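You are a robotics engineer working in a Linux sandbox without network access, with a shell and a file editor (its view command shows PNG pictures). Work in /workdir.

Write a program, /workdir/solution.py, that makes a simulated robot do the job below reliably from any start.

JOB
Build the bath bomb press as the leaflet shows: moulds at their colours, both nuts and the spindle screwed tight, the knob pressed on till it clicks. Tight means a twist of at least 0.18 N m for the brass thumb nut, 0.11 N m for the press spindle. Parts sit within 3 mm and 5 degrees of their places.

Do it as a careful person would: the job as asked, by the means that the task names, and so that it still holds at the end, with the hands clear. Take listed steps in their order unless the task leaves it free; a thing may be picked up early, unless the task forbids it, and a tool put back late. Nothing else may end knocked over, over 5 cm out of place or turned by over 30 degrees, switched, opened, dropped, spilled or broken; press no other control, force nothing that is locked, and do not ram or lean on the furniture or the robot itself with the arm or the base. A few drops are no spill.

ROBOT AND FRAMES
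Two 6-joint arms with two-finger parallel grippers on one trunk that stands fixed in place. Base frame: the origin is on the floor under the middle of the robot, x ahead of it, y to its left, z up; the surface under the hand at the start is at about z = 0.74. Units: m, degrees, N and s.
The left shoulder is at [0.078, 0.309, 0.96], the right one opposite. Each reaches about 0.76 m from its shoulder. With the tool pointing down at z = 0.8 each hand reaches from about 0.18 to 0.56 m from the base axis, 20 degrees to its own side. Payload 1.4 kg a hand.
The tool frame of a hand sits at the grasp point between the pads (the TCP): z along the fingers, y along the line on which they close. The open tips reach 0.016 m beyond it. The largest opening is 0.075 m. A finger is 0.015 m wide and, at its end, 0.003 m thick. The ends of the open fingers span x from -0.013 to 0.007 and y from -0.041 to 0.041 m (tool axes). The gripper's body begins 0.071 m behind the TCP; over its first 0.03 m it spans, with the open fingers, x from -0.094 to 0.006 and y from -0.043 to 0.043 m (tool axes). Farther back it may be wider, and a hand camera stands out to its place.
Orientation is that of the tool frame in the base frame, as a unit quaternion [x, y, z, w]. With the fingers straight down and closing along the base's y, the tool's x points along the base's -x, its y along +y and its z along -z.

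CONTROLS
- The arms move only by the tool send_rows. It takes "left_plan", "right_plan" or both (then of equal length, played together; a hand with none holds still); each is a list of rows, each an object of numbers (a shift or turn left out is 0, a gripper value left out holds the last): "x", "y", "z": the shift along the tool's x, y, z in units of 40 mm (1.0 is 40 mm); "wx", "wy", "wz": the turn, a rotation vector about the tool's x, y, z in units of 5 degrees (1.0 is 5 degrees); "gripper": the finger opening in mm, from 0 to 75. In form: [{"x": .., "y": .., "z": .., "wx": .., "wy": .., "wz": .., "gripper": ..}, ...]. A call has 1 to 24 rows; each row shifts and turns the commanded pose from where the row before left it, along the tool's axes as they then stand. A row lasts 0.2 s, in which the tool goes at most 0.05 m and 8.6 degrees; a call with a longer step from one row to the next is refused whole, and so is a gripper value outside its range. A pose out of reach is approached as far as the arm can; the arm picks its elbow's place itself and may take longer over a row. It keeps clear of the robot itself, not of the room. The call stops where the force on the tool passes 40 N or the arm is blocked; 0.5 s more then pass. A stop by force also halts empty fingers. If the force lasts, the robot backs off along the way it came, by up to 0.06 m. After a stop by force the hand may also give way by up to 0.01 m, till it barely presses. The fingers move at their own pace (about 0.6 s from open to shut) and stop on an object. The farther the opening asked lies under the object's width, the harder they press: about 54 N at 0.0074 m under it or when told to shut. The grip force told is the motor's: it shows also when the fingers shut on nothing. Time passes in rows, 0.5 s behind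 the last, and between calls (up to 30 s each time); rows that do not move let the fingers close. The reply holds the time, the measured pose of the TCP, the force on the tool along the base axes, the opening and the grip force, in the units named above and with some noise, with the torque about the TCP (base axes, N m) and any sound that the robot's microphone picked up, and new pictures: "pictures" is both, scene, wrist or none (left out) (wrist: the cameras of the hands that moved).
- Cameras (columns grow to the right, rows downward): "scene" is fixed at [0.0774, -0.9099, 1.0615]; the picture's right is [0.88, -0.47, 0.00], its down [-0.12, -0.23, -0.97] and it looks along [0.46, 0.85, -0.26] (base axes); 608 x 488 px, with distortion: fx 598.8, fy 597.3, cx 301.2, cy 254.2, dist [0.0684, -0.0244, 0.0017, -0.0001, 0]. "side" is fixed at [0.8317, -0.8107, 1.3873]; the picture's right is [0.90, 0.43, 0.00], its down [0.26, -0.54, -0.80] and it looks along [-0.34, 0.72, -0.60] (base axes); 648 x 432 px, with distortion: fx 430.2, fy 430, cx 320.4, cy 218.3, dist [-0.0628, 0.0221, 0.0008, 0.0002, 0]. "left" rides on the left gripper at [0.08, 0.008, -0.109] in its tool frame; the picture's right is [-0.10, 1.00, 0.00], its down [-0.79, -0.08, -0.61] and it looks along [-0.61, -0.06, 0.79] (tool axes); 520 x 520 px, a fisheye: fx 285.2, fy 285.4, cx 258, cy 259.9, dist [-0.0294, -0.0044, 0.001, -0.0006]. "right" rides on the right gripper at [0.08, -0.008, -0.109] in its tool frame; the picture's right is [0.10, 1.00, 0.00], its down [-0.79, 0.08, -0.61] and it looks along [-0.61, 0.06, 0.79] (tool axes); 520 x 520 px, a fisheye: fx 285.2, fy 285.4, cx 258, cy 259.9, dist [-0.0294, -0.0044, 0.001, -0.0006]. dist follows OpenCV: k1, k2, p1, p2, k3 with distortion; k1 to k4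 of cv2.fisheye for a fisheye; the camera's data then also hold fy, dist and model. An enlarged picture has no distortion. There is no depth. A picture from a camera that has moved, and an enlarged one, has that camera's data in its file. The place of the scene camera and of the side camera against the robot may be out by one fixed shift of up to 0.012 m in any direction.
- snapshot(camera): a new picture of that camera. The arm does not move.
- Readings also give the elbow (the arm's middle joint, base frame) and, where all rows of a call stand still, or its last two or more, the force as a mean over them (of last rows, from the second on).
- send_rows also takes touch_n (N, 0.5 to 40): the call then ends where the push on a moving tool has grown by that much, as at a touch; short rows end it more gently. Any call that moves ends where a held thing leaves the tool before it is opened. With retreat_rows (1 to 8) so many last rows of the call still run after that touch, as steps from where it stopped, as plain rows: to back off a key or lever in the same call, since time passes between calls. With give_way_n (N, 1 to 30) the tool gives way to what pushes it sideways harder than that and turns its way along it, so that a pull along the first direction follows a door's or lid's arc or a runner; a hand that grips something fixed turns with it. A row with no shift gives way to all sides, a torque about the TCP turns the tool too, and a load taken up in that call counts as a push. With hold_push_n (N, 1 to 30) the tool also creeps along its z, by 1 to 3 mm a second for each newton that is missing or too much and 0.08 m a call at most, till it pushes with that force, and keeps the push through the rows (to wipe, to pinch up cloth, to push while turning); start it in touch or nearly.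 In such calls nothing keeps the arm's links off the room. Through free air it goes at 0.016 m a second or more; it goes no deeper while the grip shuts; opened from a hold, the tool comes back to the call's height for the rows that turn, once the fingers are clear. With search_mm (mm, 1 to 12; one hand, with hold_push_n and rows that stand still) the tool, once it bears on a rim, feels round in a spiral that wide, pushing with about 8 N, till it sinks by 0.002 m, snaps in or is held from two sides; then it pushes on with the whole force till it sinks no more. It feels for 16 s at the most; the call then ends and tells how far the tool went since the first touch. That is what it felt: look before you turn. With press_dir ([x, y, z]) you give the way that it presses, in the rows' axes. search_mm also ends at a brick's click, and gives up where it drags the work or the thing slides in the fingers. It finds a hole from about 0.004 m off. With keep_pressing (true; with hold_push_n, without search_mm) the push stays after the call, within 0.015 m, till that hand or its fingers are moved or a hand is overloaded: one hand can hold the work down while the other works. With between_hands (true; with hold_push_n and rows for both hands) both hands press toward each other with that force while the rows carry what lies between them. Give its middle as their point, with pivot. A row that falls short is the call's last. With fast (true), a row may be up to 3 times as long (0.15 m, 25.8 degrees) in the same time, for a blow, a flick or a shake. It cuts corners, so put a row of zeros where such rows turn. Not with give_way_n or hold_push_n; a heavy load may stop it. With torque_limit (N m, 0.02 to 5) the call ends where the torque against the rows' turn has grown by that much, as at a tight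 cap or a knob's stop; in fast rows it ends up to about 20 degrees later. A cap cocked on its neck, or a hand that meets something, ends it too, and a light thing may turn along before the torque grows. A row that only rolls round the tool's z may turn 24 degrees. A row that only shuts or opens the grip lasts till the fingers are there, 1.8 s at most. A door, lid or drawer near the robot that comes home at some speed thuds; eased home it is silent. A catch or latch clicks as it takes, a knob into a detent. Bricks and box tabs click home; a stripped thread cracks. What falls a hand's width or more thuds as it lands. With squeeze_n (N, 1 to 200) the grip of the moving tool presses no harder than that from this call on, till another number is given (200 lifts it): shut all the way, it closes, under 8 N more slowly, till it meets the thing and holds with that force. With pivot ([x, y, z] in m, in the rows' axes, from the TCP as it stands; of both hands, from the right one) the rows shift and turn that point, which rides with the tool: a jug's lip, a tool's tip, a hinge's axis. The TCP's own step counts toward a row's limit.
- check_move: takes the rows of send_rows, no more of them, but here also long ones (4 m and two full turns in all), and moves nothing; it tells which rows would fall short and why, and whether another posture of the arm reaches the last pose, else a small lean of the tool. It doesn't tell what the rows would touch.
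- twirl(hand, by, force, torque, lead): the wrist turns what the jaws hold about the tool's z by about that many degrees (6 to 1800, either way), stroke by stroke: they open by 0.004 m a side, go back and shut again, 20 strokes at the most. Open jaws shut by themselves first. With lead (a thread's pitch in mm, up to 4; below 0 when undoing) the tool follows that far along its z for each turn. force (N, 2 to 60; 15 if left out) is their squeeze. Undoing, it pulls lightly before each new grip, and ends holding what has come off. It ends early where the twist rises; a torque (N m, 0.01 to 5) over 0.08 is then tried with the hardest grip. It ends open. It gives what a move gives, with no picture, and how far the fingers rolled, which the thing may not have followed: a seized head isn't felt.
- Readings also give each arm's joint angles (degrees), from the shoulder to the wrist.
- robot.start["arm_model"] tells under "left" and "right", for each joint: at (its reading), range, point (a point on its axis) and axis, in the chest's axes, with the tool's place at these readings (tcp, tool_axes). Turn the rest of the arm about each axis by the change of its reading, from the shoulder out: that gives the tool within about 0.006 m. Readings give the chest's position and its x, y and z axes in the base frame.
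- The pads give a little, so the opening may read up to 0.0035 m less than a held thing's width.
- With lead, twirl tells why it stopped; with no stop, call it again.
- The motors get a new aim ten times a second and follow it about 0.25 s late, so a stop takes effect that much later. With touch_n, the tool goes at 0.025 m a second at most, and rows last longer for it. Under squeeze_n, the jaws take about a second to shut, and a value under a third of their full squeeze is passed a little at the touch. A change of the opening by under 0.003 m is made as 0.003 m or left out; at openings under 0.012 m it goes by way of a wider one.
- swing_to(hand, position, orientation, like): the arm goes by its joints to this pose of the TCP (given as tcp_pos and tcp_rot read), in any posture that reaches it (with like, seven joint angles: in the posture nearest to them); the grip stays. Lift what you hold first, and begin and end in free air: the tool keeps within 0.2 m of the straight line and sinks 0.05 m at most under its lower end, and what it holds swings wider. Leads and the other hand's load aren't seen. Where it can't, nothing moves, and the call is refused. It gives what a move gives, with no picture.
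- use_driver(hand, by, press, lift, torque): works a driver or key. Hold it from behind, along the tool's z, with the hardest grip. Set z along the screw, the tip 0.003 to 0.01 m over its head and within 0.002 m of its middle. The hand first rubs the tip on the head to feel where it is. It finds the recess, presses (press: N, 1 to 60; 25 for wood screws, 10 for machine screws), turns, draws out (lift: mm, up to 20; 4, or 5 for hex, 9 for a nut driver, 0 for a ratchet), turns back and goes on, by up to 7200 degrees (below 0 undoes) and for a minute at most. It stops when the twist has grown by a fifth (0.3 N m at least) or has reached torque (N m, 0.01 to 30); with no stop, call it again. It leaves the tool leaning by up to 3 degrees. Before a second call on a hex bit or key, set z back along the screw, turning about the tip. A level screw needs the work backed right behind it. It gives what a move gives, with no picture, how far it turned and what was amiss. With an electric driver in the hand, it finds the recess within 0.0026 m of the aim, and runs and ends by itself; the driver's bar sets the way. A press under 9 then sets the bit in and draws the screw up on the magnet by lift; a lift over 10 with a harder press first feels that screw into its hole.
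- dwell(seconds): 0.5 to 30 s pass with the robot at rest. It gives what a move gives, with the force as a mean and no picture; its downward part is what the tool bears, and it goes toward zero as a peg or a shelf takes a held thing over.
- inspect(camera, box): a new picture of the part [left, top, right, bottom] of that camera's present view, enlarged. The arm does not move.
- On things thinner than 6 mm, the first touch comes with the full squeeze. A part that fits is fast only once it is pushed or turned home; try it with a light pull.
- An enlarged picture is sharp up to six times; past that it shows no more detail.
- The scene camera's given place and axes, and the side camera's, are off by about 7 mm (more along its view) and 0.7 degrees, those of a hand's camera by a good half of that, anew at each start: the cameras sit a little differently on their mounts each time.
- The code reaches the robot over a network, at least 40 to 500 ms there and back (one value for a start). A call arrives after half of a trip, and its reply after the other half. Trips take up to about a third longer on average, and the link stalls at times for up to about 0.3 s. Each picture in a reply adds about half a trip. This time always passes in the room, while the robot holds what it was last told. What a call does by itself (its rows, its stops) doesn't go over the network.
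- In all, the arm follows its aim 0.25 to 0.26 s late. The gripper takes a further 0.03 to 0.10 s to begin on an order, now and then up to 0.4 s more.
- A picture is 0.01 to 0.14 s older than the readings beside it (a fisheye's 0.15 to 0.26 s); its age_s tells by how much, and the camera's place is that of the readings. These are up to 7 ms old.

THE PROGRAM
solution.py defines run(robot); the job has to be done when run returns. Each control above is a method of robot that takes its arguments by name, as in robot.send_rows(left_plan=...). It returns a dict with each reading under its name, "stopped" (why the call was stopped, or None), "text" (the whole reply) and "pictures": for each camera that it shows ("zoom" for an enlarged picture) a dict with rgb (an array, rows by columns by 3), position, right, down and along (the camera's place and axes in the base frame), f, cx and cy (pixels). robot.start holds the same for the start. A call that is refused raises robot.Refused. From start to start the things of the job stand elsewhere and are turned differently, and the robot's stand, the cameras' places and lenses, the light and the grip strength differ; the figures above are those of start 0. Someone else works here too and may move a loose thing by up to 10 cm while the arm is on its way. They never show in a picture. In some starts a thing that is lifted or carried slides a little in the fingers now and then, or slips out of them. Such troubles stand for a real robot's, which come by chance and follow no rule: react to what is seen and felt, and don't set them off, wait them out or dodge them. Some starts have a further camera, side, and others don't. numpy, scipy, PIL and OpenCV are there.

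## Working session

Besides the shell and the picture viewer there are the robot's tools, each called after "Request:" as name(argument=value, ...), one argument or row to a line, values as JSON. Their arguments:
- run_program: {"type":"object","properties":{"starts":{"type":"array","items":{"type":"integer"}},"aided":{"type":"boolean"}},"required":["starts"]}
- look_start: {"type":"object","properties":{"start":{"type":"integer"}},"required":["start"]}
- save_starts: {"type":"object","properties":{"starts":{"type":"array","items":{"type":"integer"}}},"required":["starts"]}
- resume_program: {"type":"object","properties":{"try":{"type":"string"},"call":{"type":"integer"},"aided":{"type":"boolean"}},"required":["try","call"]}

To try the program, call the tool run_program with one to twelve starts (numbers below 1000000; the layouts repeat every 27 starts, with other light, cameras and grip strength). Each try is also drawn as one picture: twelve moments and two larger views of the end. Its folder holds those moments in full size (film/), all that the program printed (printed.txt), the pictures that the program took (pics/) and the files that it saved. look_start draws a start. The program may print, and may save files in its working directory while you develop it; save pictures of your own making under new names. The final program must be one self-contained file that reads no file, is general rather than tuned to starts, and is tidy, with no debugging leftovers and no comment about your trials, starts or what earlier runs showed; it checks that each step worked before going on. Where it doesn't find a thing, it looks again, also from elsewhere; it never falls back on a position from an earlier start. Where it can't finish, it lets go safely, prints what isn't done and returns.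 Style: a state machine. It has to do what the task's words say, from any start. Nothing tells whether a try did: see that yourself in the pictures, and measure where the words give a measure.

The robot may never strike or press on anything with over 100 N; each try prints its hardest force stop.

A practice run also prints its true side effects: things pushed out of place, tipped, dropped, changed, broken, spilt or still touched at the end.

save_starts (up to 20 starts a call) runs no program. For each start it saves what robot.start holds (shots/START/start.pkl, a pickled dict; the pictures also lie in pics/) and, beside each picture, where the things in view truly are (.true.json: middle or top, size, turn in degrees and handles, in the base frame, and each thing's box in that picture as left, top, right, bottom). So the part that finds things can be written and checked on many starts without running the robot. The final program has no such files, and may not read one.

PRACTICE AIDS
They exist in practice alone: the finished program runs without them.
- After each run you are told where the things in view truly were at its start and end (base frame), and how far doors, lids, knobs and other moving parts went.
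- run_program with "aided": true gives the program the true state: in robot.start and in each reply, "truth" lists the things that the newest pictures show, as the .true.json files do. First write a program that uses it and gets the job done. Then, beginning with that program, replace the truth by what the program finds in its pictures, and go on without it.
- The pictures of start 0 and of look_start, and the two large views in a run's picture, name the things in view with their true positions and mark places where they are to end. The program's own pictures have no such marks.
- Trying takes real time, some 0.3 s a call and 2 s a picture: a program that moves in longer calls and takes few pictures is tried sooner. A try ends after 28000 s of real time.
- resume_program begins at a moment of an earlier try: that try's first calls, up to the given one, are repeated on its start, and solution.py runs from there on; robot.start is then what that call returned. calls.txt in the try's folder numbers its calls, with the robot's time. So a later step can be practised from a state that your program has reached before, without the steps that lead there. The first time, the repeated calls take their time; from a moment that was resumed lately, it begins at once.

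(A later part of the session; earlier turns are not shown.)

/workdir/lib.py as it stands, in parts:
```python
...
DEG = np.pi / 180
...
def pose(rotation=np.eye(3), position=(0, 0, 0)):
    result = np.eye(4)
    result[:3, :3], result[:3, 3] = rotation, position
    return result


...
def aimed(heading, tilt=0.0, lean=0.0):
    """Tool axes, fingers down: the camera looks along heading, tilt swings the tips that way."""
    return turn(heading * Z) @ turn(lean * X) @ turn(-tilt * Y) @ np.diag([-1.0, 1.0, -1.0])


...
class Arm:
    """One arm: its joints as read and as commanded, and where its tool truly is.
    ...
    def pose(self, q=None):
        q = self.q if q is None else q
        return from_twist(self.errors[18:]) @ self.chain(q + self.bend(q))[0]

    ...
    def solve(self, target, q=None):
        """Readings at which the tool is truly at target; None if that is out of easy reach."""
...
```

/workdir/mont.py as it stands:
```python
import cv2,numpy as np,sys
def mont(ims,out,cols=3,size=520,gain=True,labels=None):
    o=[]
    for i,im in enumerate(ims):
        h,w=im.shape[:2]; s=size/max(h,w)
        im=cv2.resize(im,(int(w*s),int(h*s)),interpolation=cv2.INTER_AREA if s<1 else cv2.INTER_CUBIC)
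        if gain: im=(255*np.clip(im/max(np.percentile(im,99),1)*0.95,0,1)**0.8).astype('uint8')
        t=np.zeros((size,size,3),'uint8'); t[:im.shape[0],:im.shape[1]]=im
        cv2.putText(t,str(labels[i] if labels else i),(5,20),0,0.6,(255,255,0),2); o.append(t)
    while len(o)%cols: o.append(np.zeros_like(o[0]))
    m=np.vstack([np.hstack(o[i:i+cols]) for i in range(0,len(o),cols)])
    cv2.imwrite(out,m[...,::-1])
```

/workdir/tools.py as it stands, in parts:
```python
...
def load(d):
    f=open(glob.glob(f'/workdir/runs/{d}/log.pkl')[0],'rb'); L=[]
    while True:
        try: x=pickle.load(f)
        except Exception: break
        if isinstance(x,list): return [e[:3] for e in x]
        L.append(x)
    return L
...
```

View /workdir/v/a.png

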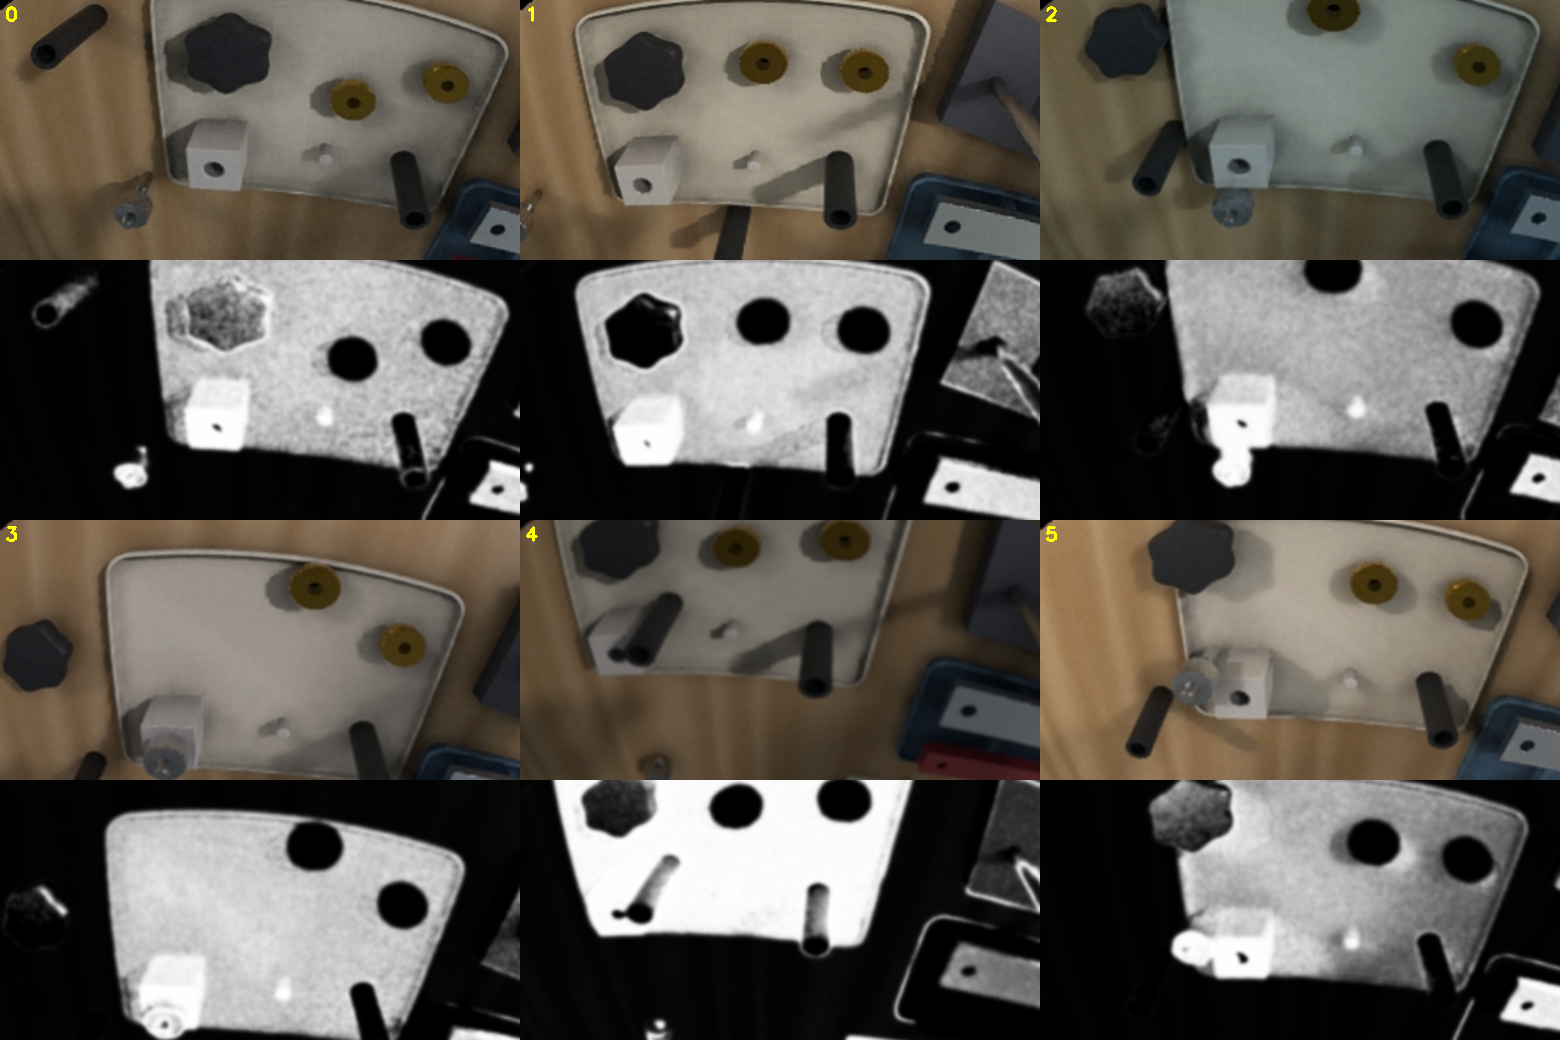

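```bash
cd /workdir; cat > t7.py <<'E'
from lib import *
from tools import *
st=pickle.load(open('shots/0/start.pkl','rb')); a=Arm(st,'right')
for nm,x,z in (('plate',0.59,0.775),('bar',0.657,0.778),('bar1',0.696,0.775)):
  for y in (-0.17,-0.07,-0.02):
    o=[]
    for h in (90,-90):
        for t in (-20,0,10,20,30,40,50):
            m='--'
            for l in range(0,50,2):
                if a.solve(pose(aimed(h*DEG,t*DEG,np.sign(h)*-l*DEG),(x,y,z))) is not None: m='%2d'%l; break
            o.append(m)
        o.append('|')
    print(nm,y,*o)
print(aimed(90*DEG,0,-20*DEG)[:,2])
E
python3 t7.py
```

```text
plate -0.17 18  8  6  4  2  0  0 |  0  4  6  8 12 -- -- |
plate -0.07 38 20 14 10  6  2  0 |  4 10 14 -- -- -- -- |
plate -0.02 -- 28 20 16 10  6  2 |  8 24 -- -- -- -- -- |
bar -0.17 36 24 22 20 18 18 18 | 20 20 22 24 28 -- -- |
bar -0.07 -- 36 30 26 22 20 20 | 22 26 30 40 -- -- -- |
bar -0.02 -- 46 38 32 28 24 22 | 26 32 36 -- -- -- -- |
bar1 -0.17 -- 34 32 28 28 28 30 | 30 30 30 34 38 46 -- |
bar1 -0.07 -- 48 42 36 34 32 32 | 34 36 40 46 -- -- -- |
bar1 -0.02 -- -- -- 44 40 36 36 | 38 42 48 -- -- -- -- |
[ 0.34 -0.   -0.94]
```

```bash
cd /workdir && ls -la . src && cat build.sh && cat src/p0_head.py src/p1_geo.py src/p2_view.py src/p2_shape.py
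```

```text
.:
total 1648560
drwxr-xr-x  9 agent agent       4096 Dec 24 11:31 .
drwxr-xr-x 22 root  root        4096 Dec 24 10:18 ..
-rw-r--r--  1 agent agent 1687890194 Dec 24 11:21 V7.pkl
-rwxr-xr-x  1 agent agent        177 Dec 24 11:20 build.sh
-rw-r--r--  1 agent agent      26420 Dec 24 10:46 cal0.pkl
-rw-r--r--  1 agent agent      26433 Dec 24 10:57 cal13.pkl
-rw-r--r--  1 agent agent       4898 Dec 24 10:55 calib.py
-rw-r--r--  1 agent agent       2057 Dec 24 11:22 dims.py
-rw-r--r--  1 agent agent       1169 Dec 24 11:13 e6.py
-rw-r--r--  1 agent agent       1740 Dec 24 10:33 exp_head.py
-rw-r--r--  1 agent agent       3351 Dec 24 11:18 fing.py
-rw-r--r--  1 agent agent       1805 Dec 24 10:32 kin.py
-rw-r--r--  1 agent agent      39777 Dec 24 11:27 lib.py
-rw-r--r--  1 agent agent        694 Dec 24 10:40 mont.py
drwxr-xr-x  2 agent agent       4096 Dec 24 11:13 old
drwxr-xr-x  2 agent agent       4096 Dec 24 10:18 pics
drwxr-xr-x 25 agent agent       4096 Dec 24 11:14 runs
-rw-r--r--  1 agent agent       3527 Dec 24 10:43 shapes0.py
drwxr-xr-x 29 agent agent       4096 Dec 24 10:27 shots
-rw-r--r--  1 agent agent       9389 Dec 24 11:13 solution.py
drwxr-xr-x  2 agent agent       4096 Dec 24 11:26 src
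drwxr-xr-x  3 agent agent       4096 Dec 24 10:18 start0
-rw-r--r--  1 agent agent        675 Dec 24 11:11 t2.py
-rw-r--r--  1 agent agent       1393 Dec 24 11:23 t3.py
-rw-r--r--  1 agent agent       2121 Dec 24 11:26 t4.py
-rw-r--r--  1 agent agent       1138 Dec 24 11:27 t5.py
-rw-r--r--  1 agent agent        731 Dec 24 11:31 t6.py
-rw-r--r--  1 agent agent        553 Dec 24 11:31 t7.py
-rw-r--r--  1 agent agent       3255 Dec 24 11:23 tools.py
-rw-r--r--  1 agent agent        241 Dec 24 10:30 truth.py
drwxr-xr-x  2 agent agent       4096 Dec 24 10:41 v
-rw-r--r--  1 agent agent       5920 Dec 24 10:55 vis.py

src:
total 68
drwxr-xr-x 2 agent agent  4096 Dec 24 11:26 .
drwxr-xr-x 9 agent agent  4096 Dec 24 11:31 ..
-rw-r--r-- 1 agent agent   452 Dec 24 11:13 dev.py
-rw-r--r-- 1 agent agent   568 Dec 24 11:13 p0_head.py
-rw-r--r-- 1 agent agent  1681 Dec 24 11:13 p1_geo.py
-rw-r--r-- 1 agent agent  6448 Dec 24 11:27 p2_parts.py
-rw-r--r-- 1 agent agent  4680 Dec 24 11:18 p2_shape.py
-rw-r--r-- 1 agent agent  6115 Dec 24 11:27 p2_view.py
-rw-r--r-- 1 agent agent  5519 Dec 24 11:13 p3_arm.py
-rw-r--r-- 1 agent agent 14766 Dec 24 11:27 p4_world.py
#!/bin/bash
cd /workdir; cat src/p0_head.py src/p1_geo.py src/p2_view.py src/p2_shape.py src/p2_parts.py src/p3_arm.py src/p4_world.py $(ls src/p[5-9]*.py 2>/dev/null) > lib.py
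"""Builds the bath bomb press with two arms, guided by the hand cameras.

One Kalman filter holds the errors of both arms and the poses of all things; it is fed by
fitting the things' outlines to the pictures. A state machine takes the leaflet's steps in
order, checks each one and repeats what has failed. Lengths are metres, angles radians.
"""
import itertools
from dataclasses import dataclass, field

import cv2
import numpy as np
from scipy.spatial import ConvexHull
from scipy.spatial.transform import Rotation

MM = 0.001
DEG = np.pi / 180
X, Y, Z = np.eye(3)


# ---------------------------------------------------------------- poses

def norm(v):
    return np.sqrt(np.square(v).sum(-1))


def unit(v):
    return v / np.maximum(norm(v), 1e-12)[..., None]


def skew(v):
    return np.array([[0, -v[2], v[1]], [v[2], 0, -v[0]], [-v[1], v[0], 0]])


def turn(vector):
    angle, k = norm(vector) + 1e-12, skew(vector)
    return np.eye(3) + np.sin(angle) / angle * k + (1 - np.cos(angle)) / angle ** 2 * k @ k


def pose(rotation=np.eye(3), position=(0, 0, 0)):
    result = np.eye(4)
    result[:3, :3], result[:3, 3] = rotation, position
    return result


def shift(vector):
    return pose(position=vector)


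def inverse(t):
    return pose(t[:3, :3].T, -t[:3, :3].T @ t[:3, 3])


def carry(t, points):
    return points @ t[:3, :3].T + t[:3, 3]


def from_twist(twist):
    return pose(turn(twist[3:]), twist[:3])


def to_twist(t):
    return np.concatenate([t[:3, 3], Rotation.from_matrix(t[:3, :3]).as_rotvec()])


def adjoint(t):
    result = np.zeros((6, 6))
    result[:3, :3] = result[3:, 3:] = t[:3, :3]
    result[:3, 3:] = skew(t[:3, 3]) @ t[:3, :3]
    return result


def spread(millimetres, degrees):
    """Standard deviations of a twist."""
    return np.concatenate([np.ones(3) * millimetres * MM, np.ones(3) * degrees * DEG])


def wrap(angle, period=2 * np.pi):
    return (angle + period / 2) % period - period / 2


def bearing(vector):
    return np.arctan2(vector[1], vector[0])


def aimed(heading, tilt=0.0, lean=0.0):
    """Tool axes, fingers down: the camera looks along heading, tilt swings the tips that way."""
    return turn(heading * Z) @ turn(lean * X) @ turn(-tilt * Y) @ np.diag([-1.0, 1.0, -1.0])


# ---------------------------------------------------------------- pictures

GAMMA = 2.2
# Against the grey gripper: log red/green, log blue/green, their spreads, least and most log brightness.
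PALETTE = {'pink': (0.61, 0.24, 0.12, 0.05, -9, 9), 'yellow': (0.17, -1.45, 0.06, 0.35, -9, 9),
           'teal': (-1.15, 0.02, 0.3, 0.06, -9, 9), 'red': (0.89, 0.08, 0.12, 0.05, -9, 9),
           'brass': (0.19, -1.0, 0.07, 0.22, -9, 9), 'blue': (-0.33, 0.19, 0.08, 0.05, -9, 9),
           'white': (0.0, -0.02, 0.04, 0.05, 0.55, 9), 'cream': (0.01, -0.1, 0.03, 0.03, 0.4, 9),
           'black': (-0.02, -0.02, 0.07, 0.09, -9, 0.7), 'steel': (-0.06, 0.01, 0.045, 0.04, 0.2, 9)}
COLOURS = list(PALETTE)


class View:
    """A hand camera's picture, plain or enlarged, with its lens."""

    def __init__(self, picture):
        self.rgb = picture['rgb']
        self.size = np.array(self.rgb.shape[1::-1])
        self.focal = np.array([picture['f'], picture.get('fy', picture['f'])])
        self.centre = np.array([picture['cx'], picture['cy']])
        self.fisheye = picture['dist'] if picture.get('model') == 'fisheye' else None
        self.light = cv2.GaussianBlur((self.rgb.astype('float32') + 6) ** GAMMA, (0, 0), 0.7)
        self.charts = {}

    def project(self, points):
        if self.fisheye is None:
            return points[..., :2] / np.maximum(points[..., 2:], 1e-4) * self.focal + self.centre
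        out = norm(points[..., :2]) + 1e-9
        angle = np.arctan2(out, points[..., 2])
        bent = angle * np.polyval([*self.fisheye[::-1], 1], np.minimum(angle ** 2, 2))
        return points[..., :2] * (bent / out)[..., None] * self.focal + self.centre

    def inside(self, pixels, margin=4):
        framed = ((pixels > margin) & (pixels < self.size - 1 - margin)).all(-1)
        return framed if self.fisheye is None else framed & (norm(pixels - self.centre) < self.focal[0] - margin)

    def sample(self, image, pixels):
        flat = pixels.astype('float32').reshape(len(pixels), -1, 2)
        found = cv2.remap(image, flat[..., 0], flat[..., 1], cv2.INTER_LINEAR, borderMode=cv2.BORDER_REPLICATE)
        return found.reshape(pixels.shape[:-1] + (-1,))

    def trace(self, placed, edges):
        """Pixels and normals of edge points, and how a twist of the thing moves them along the normals."""
        points = edges[:, :3]
        pixels = self.project(carry(placed, points))
        moves = np.array([self.project(carry(placed, points + 1e-5 * axis)) - pixels for axis in np.eye(3)]) / 1e-5
        normals = unit(np.einsum('anb,na->nb', moves, edges[:, 3:]))[:, ::-1] * (-1, 1)
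        slope = np.einsum('anb,nb->na', moves, normals)
        return pixels, normals, np.hstack([slope, np.cross(points, slope)])

    def nearest_edges(self, pixels, normals, reach):
        """How far along each normal the picture has an edge, and how strong that is."""
        steps = np.arange(-reach - 1.5, reach + 1.51, 0.5)
        beside = np.array([-1.5, 0, 1.5])[:, None] * (normals[:, None, None, ::-1] * (-1, 1))
        profile = self.sample(self.light, pixels[:, None, None] + steps[:, None, None] * normals[:, None, None] + beside).mean(2)
        rise = norm((profile[:, 4:] - profile[:, :-4]) * profile.mean(1, keepdims=True) ** (0.5 / GAMMA - 1)) / (4 * GAMMA)
        steps, middle = steps[3:-3], rise[:, 1:-1]
        peaks = (middle >= rise[:, :-2]) & (middle > rise[:, 2:]) & (middle > 0.25 * middle.max(1, keepdims=True))
        merit = peaks * np.sqrt(middle) * np.exp(-0.5 * (steps / (0.7 * reach + 0.5)) ** 2)
        best = merit.argmax(1)
        before, top, after = (rise[np.arange(len(best)), best + k] for k in range(3))
        offsets = steps[best] + np.clip(0.25 * (before - after) / np.minimum(before - 2 * top + after, -1e-6), -0.5, 0.5)
        return offsets, top * peaks.any(1)

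    def chart(self, blur):
        """Eight maps of edges by direction, then one map for each colour."""
        if blur not in self.charts:
            if not self.charts:
                self.charts[0] = np.concatenate([edge_maps(self.light), colour_maps(self.light)])
            self.charts[blur] = np.array([cv2.GaussianBlur(layer, (0, 0), blur) for layer in self.charts[0]])
            self.charts[blur][:8] *= np.sqrt(max(blur, 1))
        return self.charts[blur]

    def rate(self, placed, moves, edges, spots, colours, blur):
        """How well the picture shows a thing after each of these twists."""
        normals = self.trace(placed, edges)[1]
        layers = np.concatenate([np.round(np.arctan2(normals[:, 1], normals[:, 0]) * 8 / np.pi).astype(int) % 8, 8 + colours])
        points, chart, rates = np.vstack([edges[:, :3], spots]).astype('float32'), self.chart(blur), []
        for batch in np.array_split(moves, 1 + len(moves) // 1000):
            turned = placed[:3, :3] @ Rotation.from_rotvec(batch[:, 3:]).as_matrix()
            pixels = self.project(points @ turned.transpose(0, 2, 1) + carry(placed, batch[:, None, :3]))
            pixels = np.clip(pixels + 0.5, 0, self.size - 1).astype(int)
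            found = chart[layers, pixels[..., 1], pixels[..., 0]]
            rates.append(found[:, :len(edges)].mean(1) * (0.2 + (found[:, len(edges):].mean(1) if len(spots) else 0.8)))
        return np.concatenate(rates)


def edge_maps(light):
    level = light ** (0.5 / GAMMA)
    across, down = cv2.Sobel(level, cv2.CV_32F, 1, 0) / 8, cv2.Sobel(level, cv2.CV_32F, 0, 1) / 8
    rises = np.array([norm(across * np.cos(a) + down * np.sin(a)) for a in np.arange(8) * np.pi / 8], 'float32')
    rises = np.maximum(rises - np.roll(rises, 4, 0), 0)
    return rises / (rises + 0.4)


def colour_maps(light):
    logs = np.log(light) / GAMMA
    logs -= np.median(logs[395:500:3, 200:330:3], axis=(0, 1))
    red, blue, level = logs[..., 0] - logs[..., 1], logs[..., 2] - logs[..., 1], logs.mean(2)
    return np.array([np.clip(0.5 + 3 * np.minimum(level - least, most - level), 0, 1)
                     / (1 + ((((red - r) / dr) ** 2 + ((blue - b) / db) ** 2) / 7) ** 2)
                     for r, b, dr, db, least, most in PALETTE.values()])


# ---------------------------------------------------------------- shapes

class Shape:
    """A thing's edges, coloured spots and solids in its own frame, given in millimetres."""

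    def __init__(self, mass=0.0):
        self.mass = mass
        self.edges = np.zeros((0, 6))
        self.spots = np.zeros((0, 3))
        self.colours = np.zeros(0, int)
        self.sides, self.tubes, self.hulls = [], [], []
        self.corners = np.zeros((0, 3))

    def line(self, *corners, spacing=8):
        for a, b in itertools.pairwise(np.array(corners, float)):
            count = max(2, round(norm(b - a) / spacing))
            points = a + (b - a) * ((np.arange(count) + 0.8) / (count + 0.6))[:, None]
            self.edges = np.vstack([self.edges, np.hstack([points * MM, np.tile(unit(b - a), (count, 1))])])

    def rectangle(self, x0, x1, y0, y1, z, spacing=8):
        self.line((x0, y0, z), (x1, y0, z), (x1, y1, z), (x0, y1, z), (x0, y0, z), spacing=spacing)

    def ring(self, radius, z, x=0, y=0):
        points = circle(radius, z, x, y, int(12 + radius))
        along = unit(np.roll(points, -1, 0) - np.roll(points, 1, 0))
        self.edges = np.vstack([self.edges, np.hstack([points * MM, along])])

    def paint(self, colour, points):
        self.spots = np.vstack([self.spots, np.array(points) * MM])
        self.colours = np.append(self.colours, [COLOURS.index(colour)] * len(points))

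    def hull(self, corners):
        corners = np.array(corners, float) * MM
        self.hulls.append(np.unique(ConvexHull(corners).equations.round(6), axis=0))
        self.corners = np.vstack([self.corners, corners])

    def box(self, x0, x1, y0, y1, z0, z1, outlined=True):
        self.hull(list(itertools.product((x0, x1), (y0, y1), (z0, z1))))
        for z in (z0, z1) * outlined:
            self.rectangle(x0, x1, y0, y1, z)

    def tube(self, radius, z0, z1, x=0, y=0, bore=0, outlined=True):
        self.tubes.append(np.array([x, y, bore, radius, z0, z1]) * MM)
        self.corners = np.vstack([self.corners, *(circle(radius, z, x, y, 12) * MM for z in (z0, z1))])
        if outlined:
            self.sides.append(self.tubes[-1])

    def outline(self, eye):
        """Points on the edges, with the edges' directions, and on the flanks as seen from eye."""
        found = [self.edges]
        for x, y, _, radius, z0, z1 in self.sides:
            count = 2 + int((z1 - z0) / (7 * MM))
            heights = z0 + (z1 - z0) * (np.arange(count) + 0.8) / (count + 0.6)
            half = np.arccos(min(radius / norm(eye[:2] - (x, y)), 1))
            for angle in bearing(eye[:2] - (x, y)) + np.array([-half, half]):
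                found.append([[x + radius * np.cos(angle), y + radius * np.sin(angle), z, 0, 0, 1] for z in heights])
        return np.vstack(found)

    def hides(self, points, eye, grow):
        """Which points the solids, grown by so much, hide from eye."""
        rays, hidden = eye - points + 1e-9, np.zeros(len(points), bool)
        for planes in self.hulls:
            slope = rays @ planes[:, :3].T
            cut = (grow - planes[:, 3] - points @ planes[:, :3].T) / slope
            hidden |= np.where(slope > 0, cut, 1).min(1, initial=1) > np.where(slope < 0, cut, 0).max(1, initial=0)
        flat = np.square(rays[:, :2]).sum(1)
        for x, y, bore, radius, z0, z1 in self.tubes:
            ends = np.sort((np.array([z0 - grow, z1 + grow]) - points[:, 2:]) / rays[:, 2:])
            out = points[:, :2] - (x, y)
            nearest = -(out * rays[:, :2]).sum(1) / flat
            passing = np.square(out).sum(1) - nearest ** 2 * flat
            outer, inner = (np.sqrt(np.maximum(r * r - passing, 0) / flat) for r in (radius + grow, max(bore - grow, 0)))
            enter = np.maximum(np.maximum(ends[:, 0], 0), nearest - outer)
            leave = np.minimum(np.minimum(ends[:, 1], 1), nearest + outer)
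            hidden |= (leave > enter) & ((enter < nearest - inner) | (leave > nearest + inner))
        return hidden

    def gap(self, points):
        """The points' distances from the solids; negative inside."""
        gaps = [(points @ planes[:, :3].T + planes[:, 3]).max(1) for planes in self.hulls]
        for x, y, _, radius, z0, z1 in self.tubes:
            gaps.append(np.maximum(norm(points[:, :2] - (x, y)) - radius, abs(points[:, 2] - (z0 + z1) / 2) - (z1 - z0) / 2))
        return np.min(gaps, 0)


def circle(radius, z, x=0, y=0, count=12):
    angles = (np.arange(count) + 0.5) * 2 * np.pi / count
    return np.column_stack([x + radius * np.cos(angles), y + radius * np.sin(angles), np.full(count, z)])


def grid(*axes):
    return np.array(list(itertools.product(*axes)), float)
```

```bash
cd /workdir && cat src/p2_parts.py src/p3_arm.py src/dev.py e6.py
```

```text
# ---------------------------------------------------------------- the kit

TABLE = 0.740
POCKETS = {'pink': 78, 'yellow': 0, 'teal': -78}
POST = 137.0
DIM = dict(th=17.7, xo=5.5, pr=28.3, r1=5.9, r2=3.9, h1=97.4, h2=120, lx=-42.3, lw=8, ll=22,
           Lr=21.9, Lf=5, Lo=27, Lh=30, Ur=21.9, Uf=9.5, Uo=27, Uh=35.3, So=27.4, Si=23.9, Sh=52,
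           To=10.5, Ti=6.6, Th=63, Nr=14.5, Nz=5.3, Nt=15, Nq=14.2, Nh=4.2, Nb=9, Ph=6.7, Hh=4.6, Hc=6.3, py=137.0,
           Kr=27.9, Kv=24.2, Kz=10.5, Kt=24, Kq=1.7, Kb=12, Xr=4.6, Xa=23, Xb=35, Xc=51, Xd=61, XR=14, Xs=4,
           Cx=85.5, Cy=110.5, Ch=9.5, Qx=40, Qy=-65, Qw=18, Qh=43.5, Gx=40, Gy=70, Gr=4, Gh=19, Bx=60, By=172, Bh=13, Ry=90)


def base_shape(th, xo, pr, r1, r2, h1, h2, lx, lw, ll, py, **_):
    shape = Shape(0.35)
    shape.box(-48 - xo, 48 - xo, -160, 160, -th, 0)
    for colour, y in POCKETS.items():
        shape.ring(pr, 0, y=y)
        shape.rectangle(lx - lw, lx + lw, y - ll, y + ll, 0)
        shape.paint(colour, grid((lx - 4, lx + 4), (y - 15, y - 5, y + 5, y + 15), [0]))
    for y in (-py, py):
        shape.tube(r1, 0, h1, y=y)
        shape.tube(r2, h1, h2, y=y)
        shape.ring(r1, h1, y=y)
        shape.ring(r2 - 0.5, h2, y=y)
    return shape


def lower_shape(colour, Lr, Lf, Lo, Lh, **_):
    shape = Shape(0.04)
    shape.tube(Lo, 0, Lf, outlined=False)
    shape.tube(Lr, Lf, Lh)
    for radius, z in (Lo, 0), (Lo, Lf), (Lr, Lh):
        shape.ring(radius, z)
    shape.paint(colour, np.vstack([circle(16, Lh), circle(Lr + 2, Lf)]))
    return shape


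def upper_shape(colour, Ur, Uf, Uo, Uh, **_):
    shape = Shape(0.05)
    shape.tube(Ur, 0, Uh - Uf)
    shape.tube(Uo, Uh - Uf, Uh)
    for radius, z in (Ur, 0), (Uo, Uh - Uf), (Uo, Uh):
        shape.ring(radius, z)
    shape.paint(colour, np.vstack([circle(23, Uh), circle(Ur + 1, 10)]))
    return shape


def pipe_shape(colour, radius, bore, height):
    shape = Shape(0.03)
    shape.tube(radius, 0, height, bore=bore)
    for r, z in (radius, 0), (radius, height), (bore, height):
        shape.ring(r, z)
    shape.paint(colour, np.vstack([circle((radius + bore) / 2, height), circle(radius + 0.1, 0.4 * height), circle(radius + 0.1, 0.8 * height)]))
    return shape


def nut_shape(Nr, Nz, Nt, Nq, Nh, Nb, **_):
    shape = Shape(0.06)
    shape.tube(Nb, 0, Nz, outlined=False)
    shape.tube(Nr, Nz, Nt - 1)
    shape.tube(Nq, Nt - 1, Nt, outlined=False)
    for radius, z in (Nr, Nz), (Nq, Nt), (Nh, Nt):
        shape.ring(radius, z)
    shape.paint('brass', circle(10, Nt))
    return shape


def slab_shape(colour, half, height, holes):
    shape = Shape(0.36)
    shape.box(-half, half, -155, 155, 0, height)
    for y, radius in holes:
        shape.ring(radius, height, y=y)
    shape.paint(colour, grid((-0.6 * half, 0.6 * half), (-149, -110, -70, -25, 25, 70, 110, 149), [height]))
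    return shape


def spindle_shape(Xr, Xa, Xb, Xc, Xd, XR, Xs, **_):
    shape = Shape(0.1)
    shape.tube(Xr, 0, Xa)
    shape.tube(Xr + 1, Xa, Xb, outlined=False)
    shape.tube(XR, Xb, Xc)
    shape.tube(Xs, Xc, Xd)
    for radius, z in (Xr, 0), (XR, Xb), (XR, Xc), (Xs, Xd):
        shape.ring(radius, z)
    shape.paint('steel', circle(9, Xc))
    return shape


def knob_shape(Kr, Kv, Kz, Kt, Kq, Kb, **_):
    shape = Shape(0.03)
    shape.tube(Kb, 0, Kz, outlined=False)
    shape.tube(Kv - 0.5, Kz, Kt, outlined=False)
    angles = np.linspace(0, 2 * np.pi, 25)
    radius = (Kr + Kv) / 2 + (Kr - Kv) / 2 * np.cos(6 * angles)
    for inset, z in (0, Kz), (0, Kt - Kq), (Kq, Kt):
        shape.line(*np.column_stack([(radius - inset) * np.cos(angles), (radius - inset) * np.sin(angles), 0 * angles + z]))
    shape.paint('black', circle(17, Kt))
    return shape


def tray_shape(colour, x, y, height):
    shape = Shape()
    shape.box(-x, x, -y, y, 0, 3.5, outlined=False)
    for side in (1, -1):
        shape.box(side * x, side * (x - 5), -y, y, 0, height, outlined=False)
        shape.box(-x, x, side * y, side * (y - 5), 0, height, outlined=False)
        shape.line((side * x, 10 - y, height + 0.5), (side * x, y - 10, height + 0.5))
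        shape.line((10 - x, side * y, height + 0.5), (x - 10, side * y, height + 0.5))
    shape.paint(colour, grid(np.linspace(12 - x, x - 12, 4), np.linspace(12 - y, y - 12, 6), [4]))
    return shape


def cream_tray_shape(Cx, Cy, Ch, Qx, Qy, Qw, Qh, Gx, Gy, Gr, Gh, **_):
    shape = tray_shape('cream', Cx, Cy, Ch)
    shape.box(Qx - Qw, Qx + Qw, Qy - Qw, Qy + Qw, 4, Qh)
    shape.ring(6.5, Qh, Qx, Qy)
    for y in (Gy, Gy - 60):
        shape.tube(Gr, 4, Gh, Gx, y)
        shape.ring(Gr, Gh, Gx, y)
    return shape


def blue_tray_shape(Bx, By, Bh, Ry, **_):
    shape = tray_shape('blue', Bx, By, Bh)
    for y in (-Ry, Ry):
        shape.box(4 - Bx, Bx - 4, y - 4, y + 4, 4, 15.5, outlined=False)
        shape.rectangle(4 - Bx, Bx - 4, y - 4, y + 4, 16)
    return shape


def hand_shape(opening):
    shape = Shape()
    for side in (1, -1):
        def finger(*corners):
            return (np.array(corners) + (0, opening / MM / 2, 0)) * (1, side, 1)
        shape.line(*finger((7.06, 2.62, 14.82), (7.07, 7.39, -12.33), (7.2, 20.79, -44.88)), spacing=3)
        shape.line(*finger((6.02, 0.02, 15.44), (-6.44, -0.42, 13.21), (-53.08, 1.99, -40.99)), spacing=6)
        waist = [(7, 0, -12), (7, 7.4, -12), (-29, 0, -12), (-29, 7.4, -12)]
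        shape.hull(finger(*grid((7, -7), (0, 3), [15.5]), *waist))
        shape.hull(finger(*grid((7, -60), (0, 21), [-45]), *grid((7, -80), (0, 26), [-60]), *waist))
    shape.box(-94, 7, -63, 63, -71, -58, outlined=False)
    shape.box(-94, 7, -46, 46, -105, -71, outlined=False)
    shape.tube(36, -240, -105, x=-44, outlined=False)
    return shape


def kit(d=DIM):
    shapes = {'cream tray': cream_tray_shape(**d), 'blue tray': blue_tray_shape(**d), 'base': base_shape(**d), 'spindle': spindle_shape(**d), 'knob': knob_shape(**d), 'nut': nut_shape(**d),
              'sleeve': pipe_shape('white', d['So'], d['Si'], d['Sh']), 'tube': pipe_shape('black', d['To'], d['Ti'], d['Th']),
              'plate': slab_shape('steel', 22, 10, [(-d['py'], d['Ph']), (d['py'], d['Ph'])]),
              'bar': slab_shape('red', 15, 14, [(-d['py'], d['Hh']), (0, d['Hc']), (d['py'], d['Hh'])])}
    for colour in POCKETS:
        shapes[colour + ' lower mould'] = lower_shape(colour, **d)
        shapes[colour + ' upper mould'] = upper_shape(colour, **d)
    return shapes


SHAPES = kit()


# ---------------------------------------------------------------- arms

JOINTS = [0, 1, 3, 4, 5, 6]
LINK_MASS = np.array([0, 1.4, 1.0, 0.45, 0.4, 0.7])
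FLEX = np.array([0, 0.04, 0.2, 0.4, 1.5, 0]) * DEG
SHAKE = np.array([1, -1, 1, -1, 1, 1]) * DEG


class Arm:
    """One arm: its joints as read and as commanded, and where its tool truly is.

    errors holds joint offsets, link flex per N m, drift with posture, and the stand's twist.
    """

    def __init__(self, start, side):
        model, chest = start['arm_model'][side], np.array(start['chest position'])
        self.side = side
        self.rest = np.radians(model['at'])[JOINTS]
        self.limits = np.radians(model['range'])[JOINTS]
        self.points = np.array(model['point'])[JOINTS] + chest
        self.axes = unit(np.array(model['axis'])[JOINTS])
        self.skews = np.array([skew(axis) for axis in self.axes])
        self.rest_tool = pose(Rotation.from_matrix(np.transpose(model['tool_axes'])).as_matrix(),
                              np.array(model['tcp']) + chest)
        self.errors = np.concatenate([np.zeros(6), FLEX, np.zeros(12)])
        self.held = None
        self.read(start)
        self.aim = self.seen_from = self.q

    def read(self, reply):
        self.reading = pose(Rotation.from_quat(reply[self.side + '_tcp_rot']).as_matrix(),
                            reply[self.side + '_tcp_pos'])
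        self.q = self.joints_for(self.reading, np.radians(reply[self.side + '_joint angles'])[JOINTS],
                                 margin=-0.2)[0]
        self.opening = reply[self.side + '_grip_width']

    def chain(self, q):
        """The tool's pose and each joint's axis and place at these angles."""
        angle = (q - self.rest)[:, None, None]
        links = np.tile(np.eye(4), (6, 1, 1))
        links[:, :3, :3] += np.sin(angle) * self.skews + (1 - np.cos(angle)) * self.skews @ self.skews
        links[:, :3, 3] = self.points - np.einsum('jab,jb->ja', links[:, :3, :3], self.points)
        for j in range(1, 6):
            links[j] = links[j - 1] @ links[j]
        axes = np.einsum('jab,jb->ja', links[:, :3, :3], self.axes)
        points = np.einsum('jab,jb->ja', links[:, :3, :3], self.points) + links[:, :3, 3]
        return links[5] @ self.rest_tool, axes, points

    def weight_torques(self, q):
        tool, axes, points = self.chain(q)
        middles = np.vstack([(points[:4] + points[1:5]) / 2, points[5], carry(tool, np.array([-0.04, 0, -0.1]))])
        load = self.held.shape.mass if self.held else 0.0
        mass = np.cumsum(LINK_MASS[::-1])[::-1] + load
        moment = np.cumsum((LINK_MASS[:, None] * middles)[::-1], 0)[::-1] + load * tool[:3, 3]
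        lever = moment - mass[:, None] * points
        return 9.81 * (axes[:, 1] * lever[:, 0] - axes[:, 0] * lever[:, 1])

    def bend(self, q):
        return self.errors[:6] + self.errors[6:12] * self.weight_torques(q) + self.errors[12:18]

    def pose(self, q=None):
        q = self.q if q is None else q
        return from_twist(self.errors[18:]) @ self.chain(q + self.bend(q))[0]

    def jacobian(self, size):
        _, axes, points = self.chain(self.q + self.bend(self.q))
        screws = adjoint(from_twist(self.errors[18:])) @ np.hstack([np.cross(points, axes), axes]).T
        result = np.zeros((6, size))
        result[:, self.block] = np.hstack([screws, screws * self.weight_torques(self.q), screws, np.eye(6)])
        return result

    def nudge(self, step):
        self.errors += step

    def joints_for(self, target, q, margin=3 * DEG):
        """Joint angles that put the unbent arm's tool at target, and how far they miss it."""
        for _ in range(30):
            tool, axes, points = self.chain(q)
            miss = np.concatenate([target[:3, 3] - tool[:3, 3], 0.2 * to_twist(target @ inverse(tool))[3:]])
            if norm(miss) < 2e-5:
                break
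            slope = np.hstack([np.cross(axes, tool[:3, 3] - points), 0.2 * axes]).T
            step = slope.T @ np.linalg.solve(slope @ slope.T + (1e-6 + 0.02 * miss @ miss) * np.eye(6), miss)
            q = np.clip(q + step * min(1, 0.5 / abs(step).max()), self.limits[:, 0] + margin, self.limits[:, 1] - margin)
        return q, norm(miss)

    def solve(self, target, q=None):
        """Readings at which the tool is truly at target; None if that is out of easy reach."""
        q = self.rest if q is None else q
        bent, miss = self.joints_for(inverse(from_twist(self.errors[18:])) @ target, q)
        if miss > 0.1 * MM:
            return None
        q = bent - self.bend(bent - self.errors[:6])
        inside = (q > self.limits[:, 0] + 2 * DEG) & (q < self.limits[:, 1] - 2 * DEG)
        return q if inside.all() and q[2] > 30 * DEG else None

    def rows(self, path):
        """Rows that lead the command through these joint angles, one row each."""
        rows, before = [], self.chain(self.aim)[0]
        for self.aim in path:
            after = self.chain(self.aim)[0]
            step = to_twist(inverse(before) @ after) / spread(40, 5)
            rows.append(dict(zip(('x', 'y', 'z', 'wx', 'wy', 'wz'), step.tolist())))
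            before = after
        return rows

    def row_count(self, path, pace):
        """The rows needed for each leg of a path at so many metres a row."""
        tools = [self.chain(q)[0] for q in path]
        steps = np.array([to_twist(inverse(a) @ b) for a, b in zip(tools, tools[1:])])
        return np.maximum(norm(steps[:, :3]), 0.27 * norm(steps[:, 3:])) / pace


import pickle, os, time
np.set_printoptions(precision=2, suppress=True, linewidth=170)
LOG = []
class Rec:
    def __init__(s, robot):
        s.r = robot; s.start = robot.start; s.Refused = robot.Refused; s.f = open('log.pkl', 'wb'); s.put(('start', {}, robot.start))
    def put(s, x): pickle.dump(x, s.f); s.f.flush()
    def __getattr__(s, n):
        def f(**k):
            r = getattr(s.r, n)(**k); s.put((n, k, r)); return r
        return f
def run(robot):
    rob=Rec(robot); A={s:Arm(robot.start,s) for s in ('left','right')}
    def go(**goals):
        paths={}
        for s,(p,h,t) in goals.items():
            q=A[s].solve(pose(aimed(h*DEG,t*DEG),p),A[s].aim)
            if q is None: print('no',s,p); q=A[s].aim
            paths[s]=np.linspace(A[s].aim,q,8)
        n=int(max(A[s].row_count(p,0.028).sum() for s,p in paths.items()))+2
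        rows={s+'_plan':A[s].rows([p[0]+(p[-1]-p[0])*(1-np.cos(np.pi*(i+1)/n))/2 for i in range(n)])+[{},{}] for s,p in paths.items()}
        for i in range(0,n+2,24):
            r=rob.send_rows(**{k:v[i:i+24] for k,v in rows.items()},**({'pictures':'wrist'} if i+24>=n+2 else {}))
        if r['stopped']: print(r['stopped'])
    go(right=([0.42,-0.13,0.95],10,15))
    go(right=([0.48,-0.10,0.94],20,30))
    go(right=([0.44,-0.22,0.94],60,5),left=([0.36,0.22,0.96],-40,15))
    go(right=([0.50,-0.38,0.93],0,25),left=([0.42,0.02,0.95],-15,20))
    go(right=([0.50,-0.54,0.93],-5,25),left=([0.44,0.08,0.94],-75,8))
    go(right=([0.49,-0.46,0.93],-50,12),left=([0.52,0.17,0.93],0,25))
    go(left=([0.52,0.34,0.93],0,25))
    go(left=([0.50,0.31,0.93],45,15))
```

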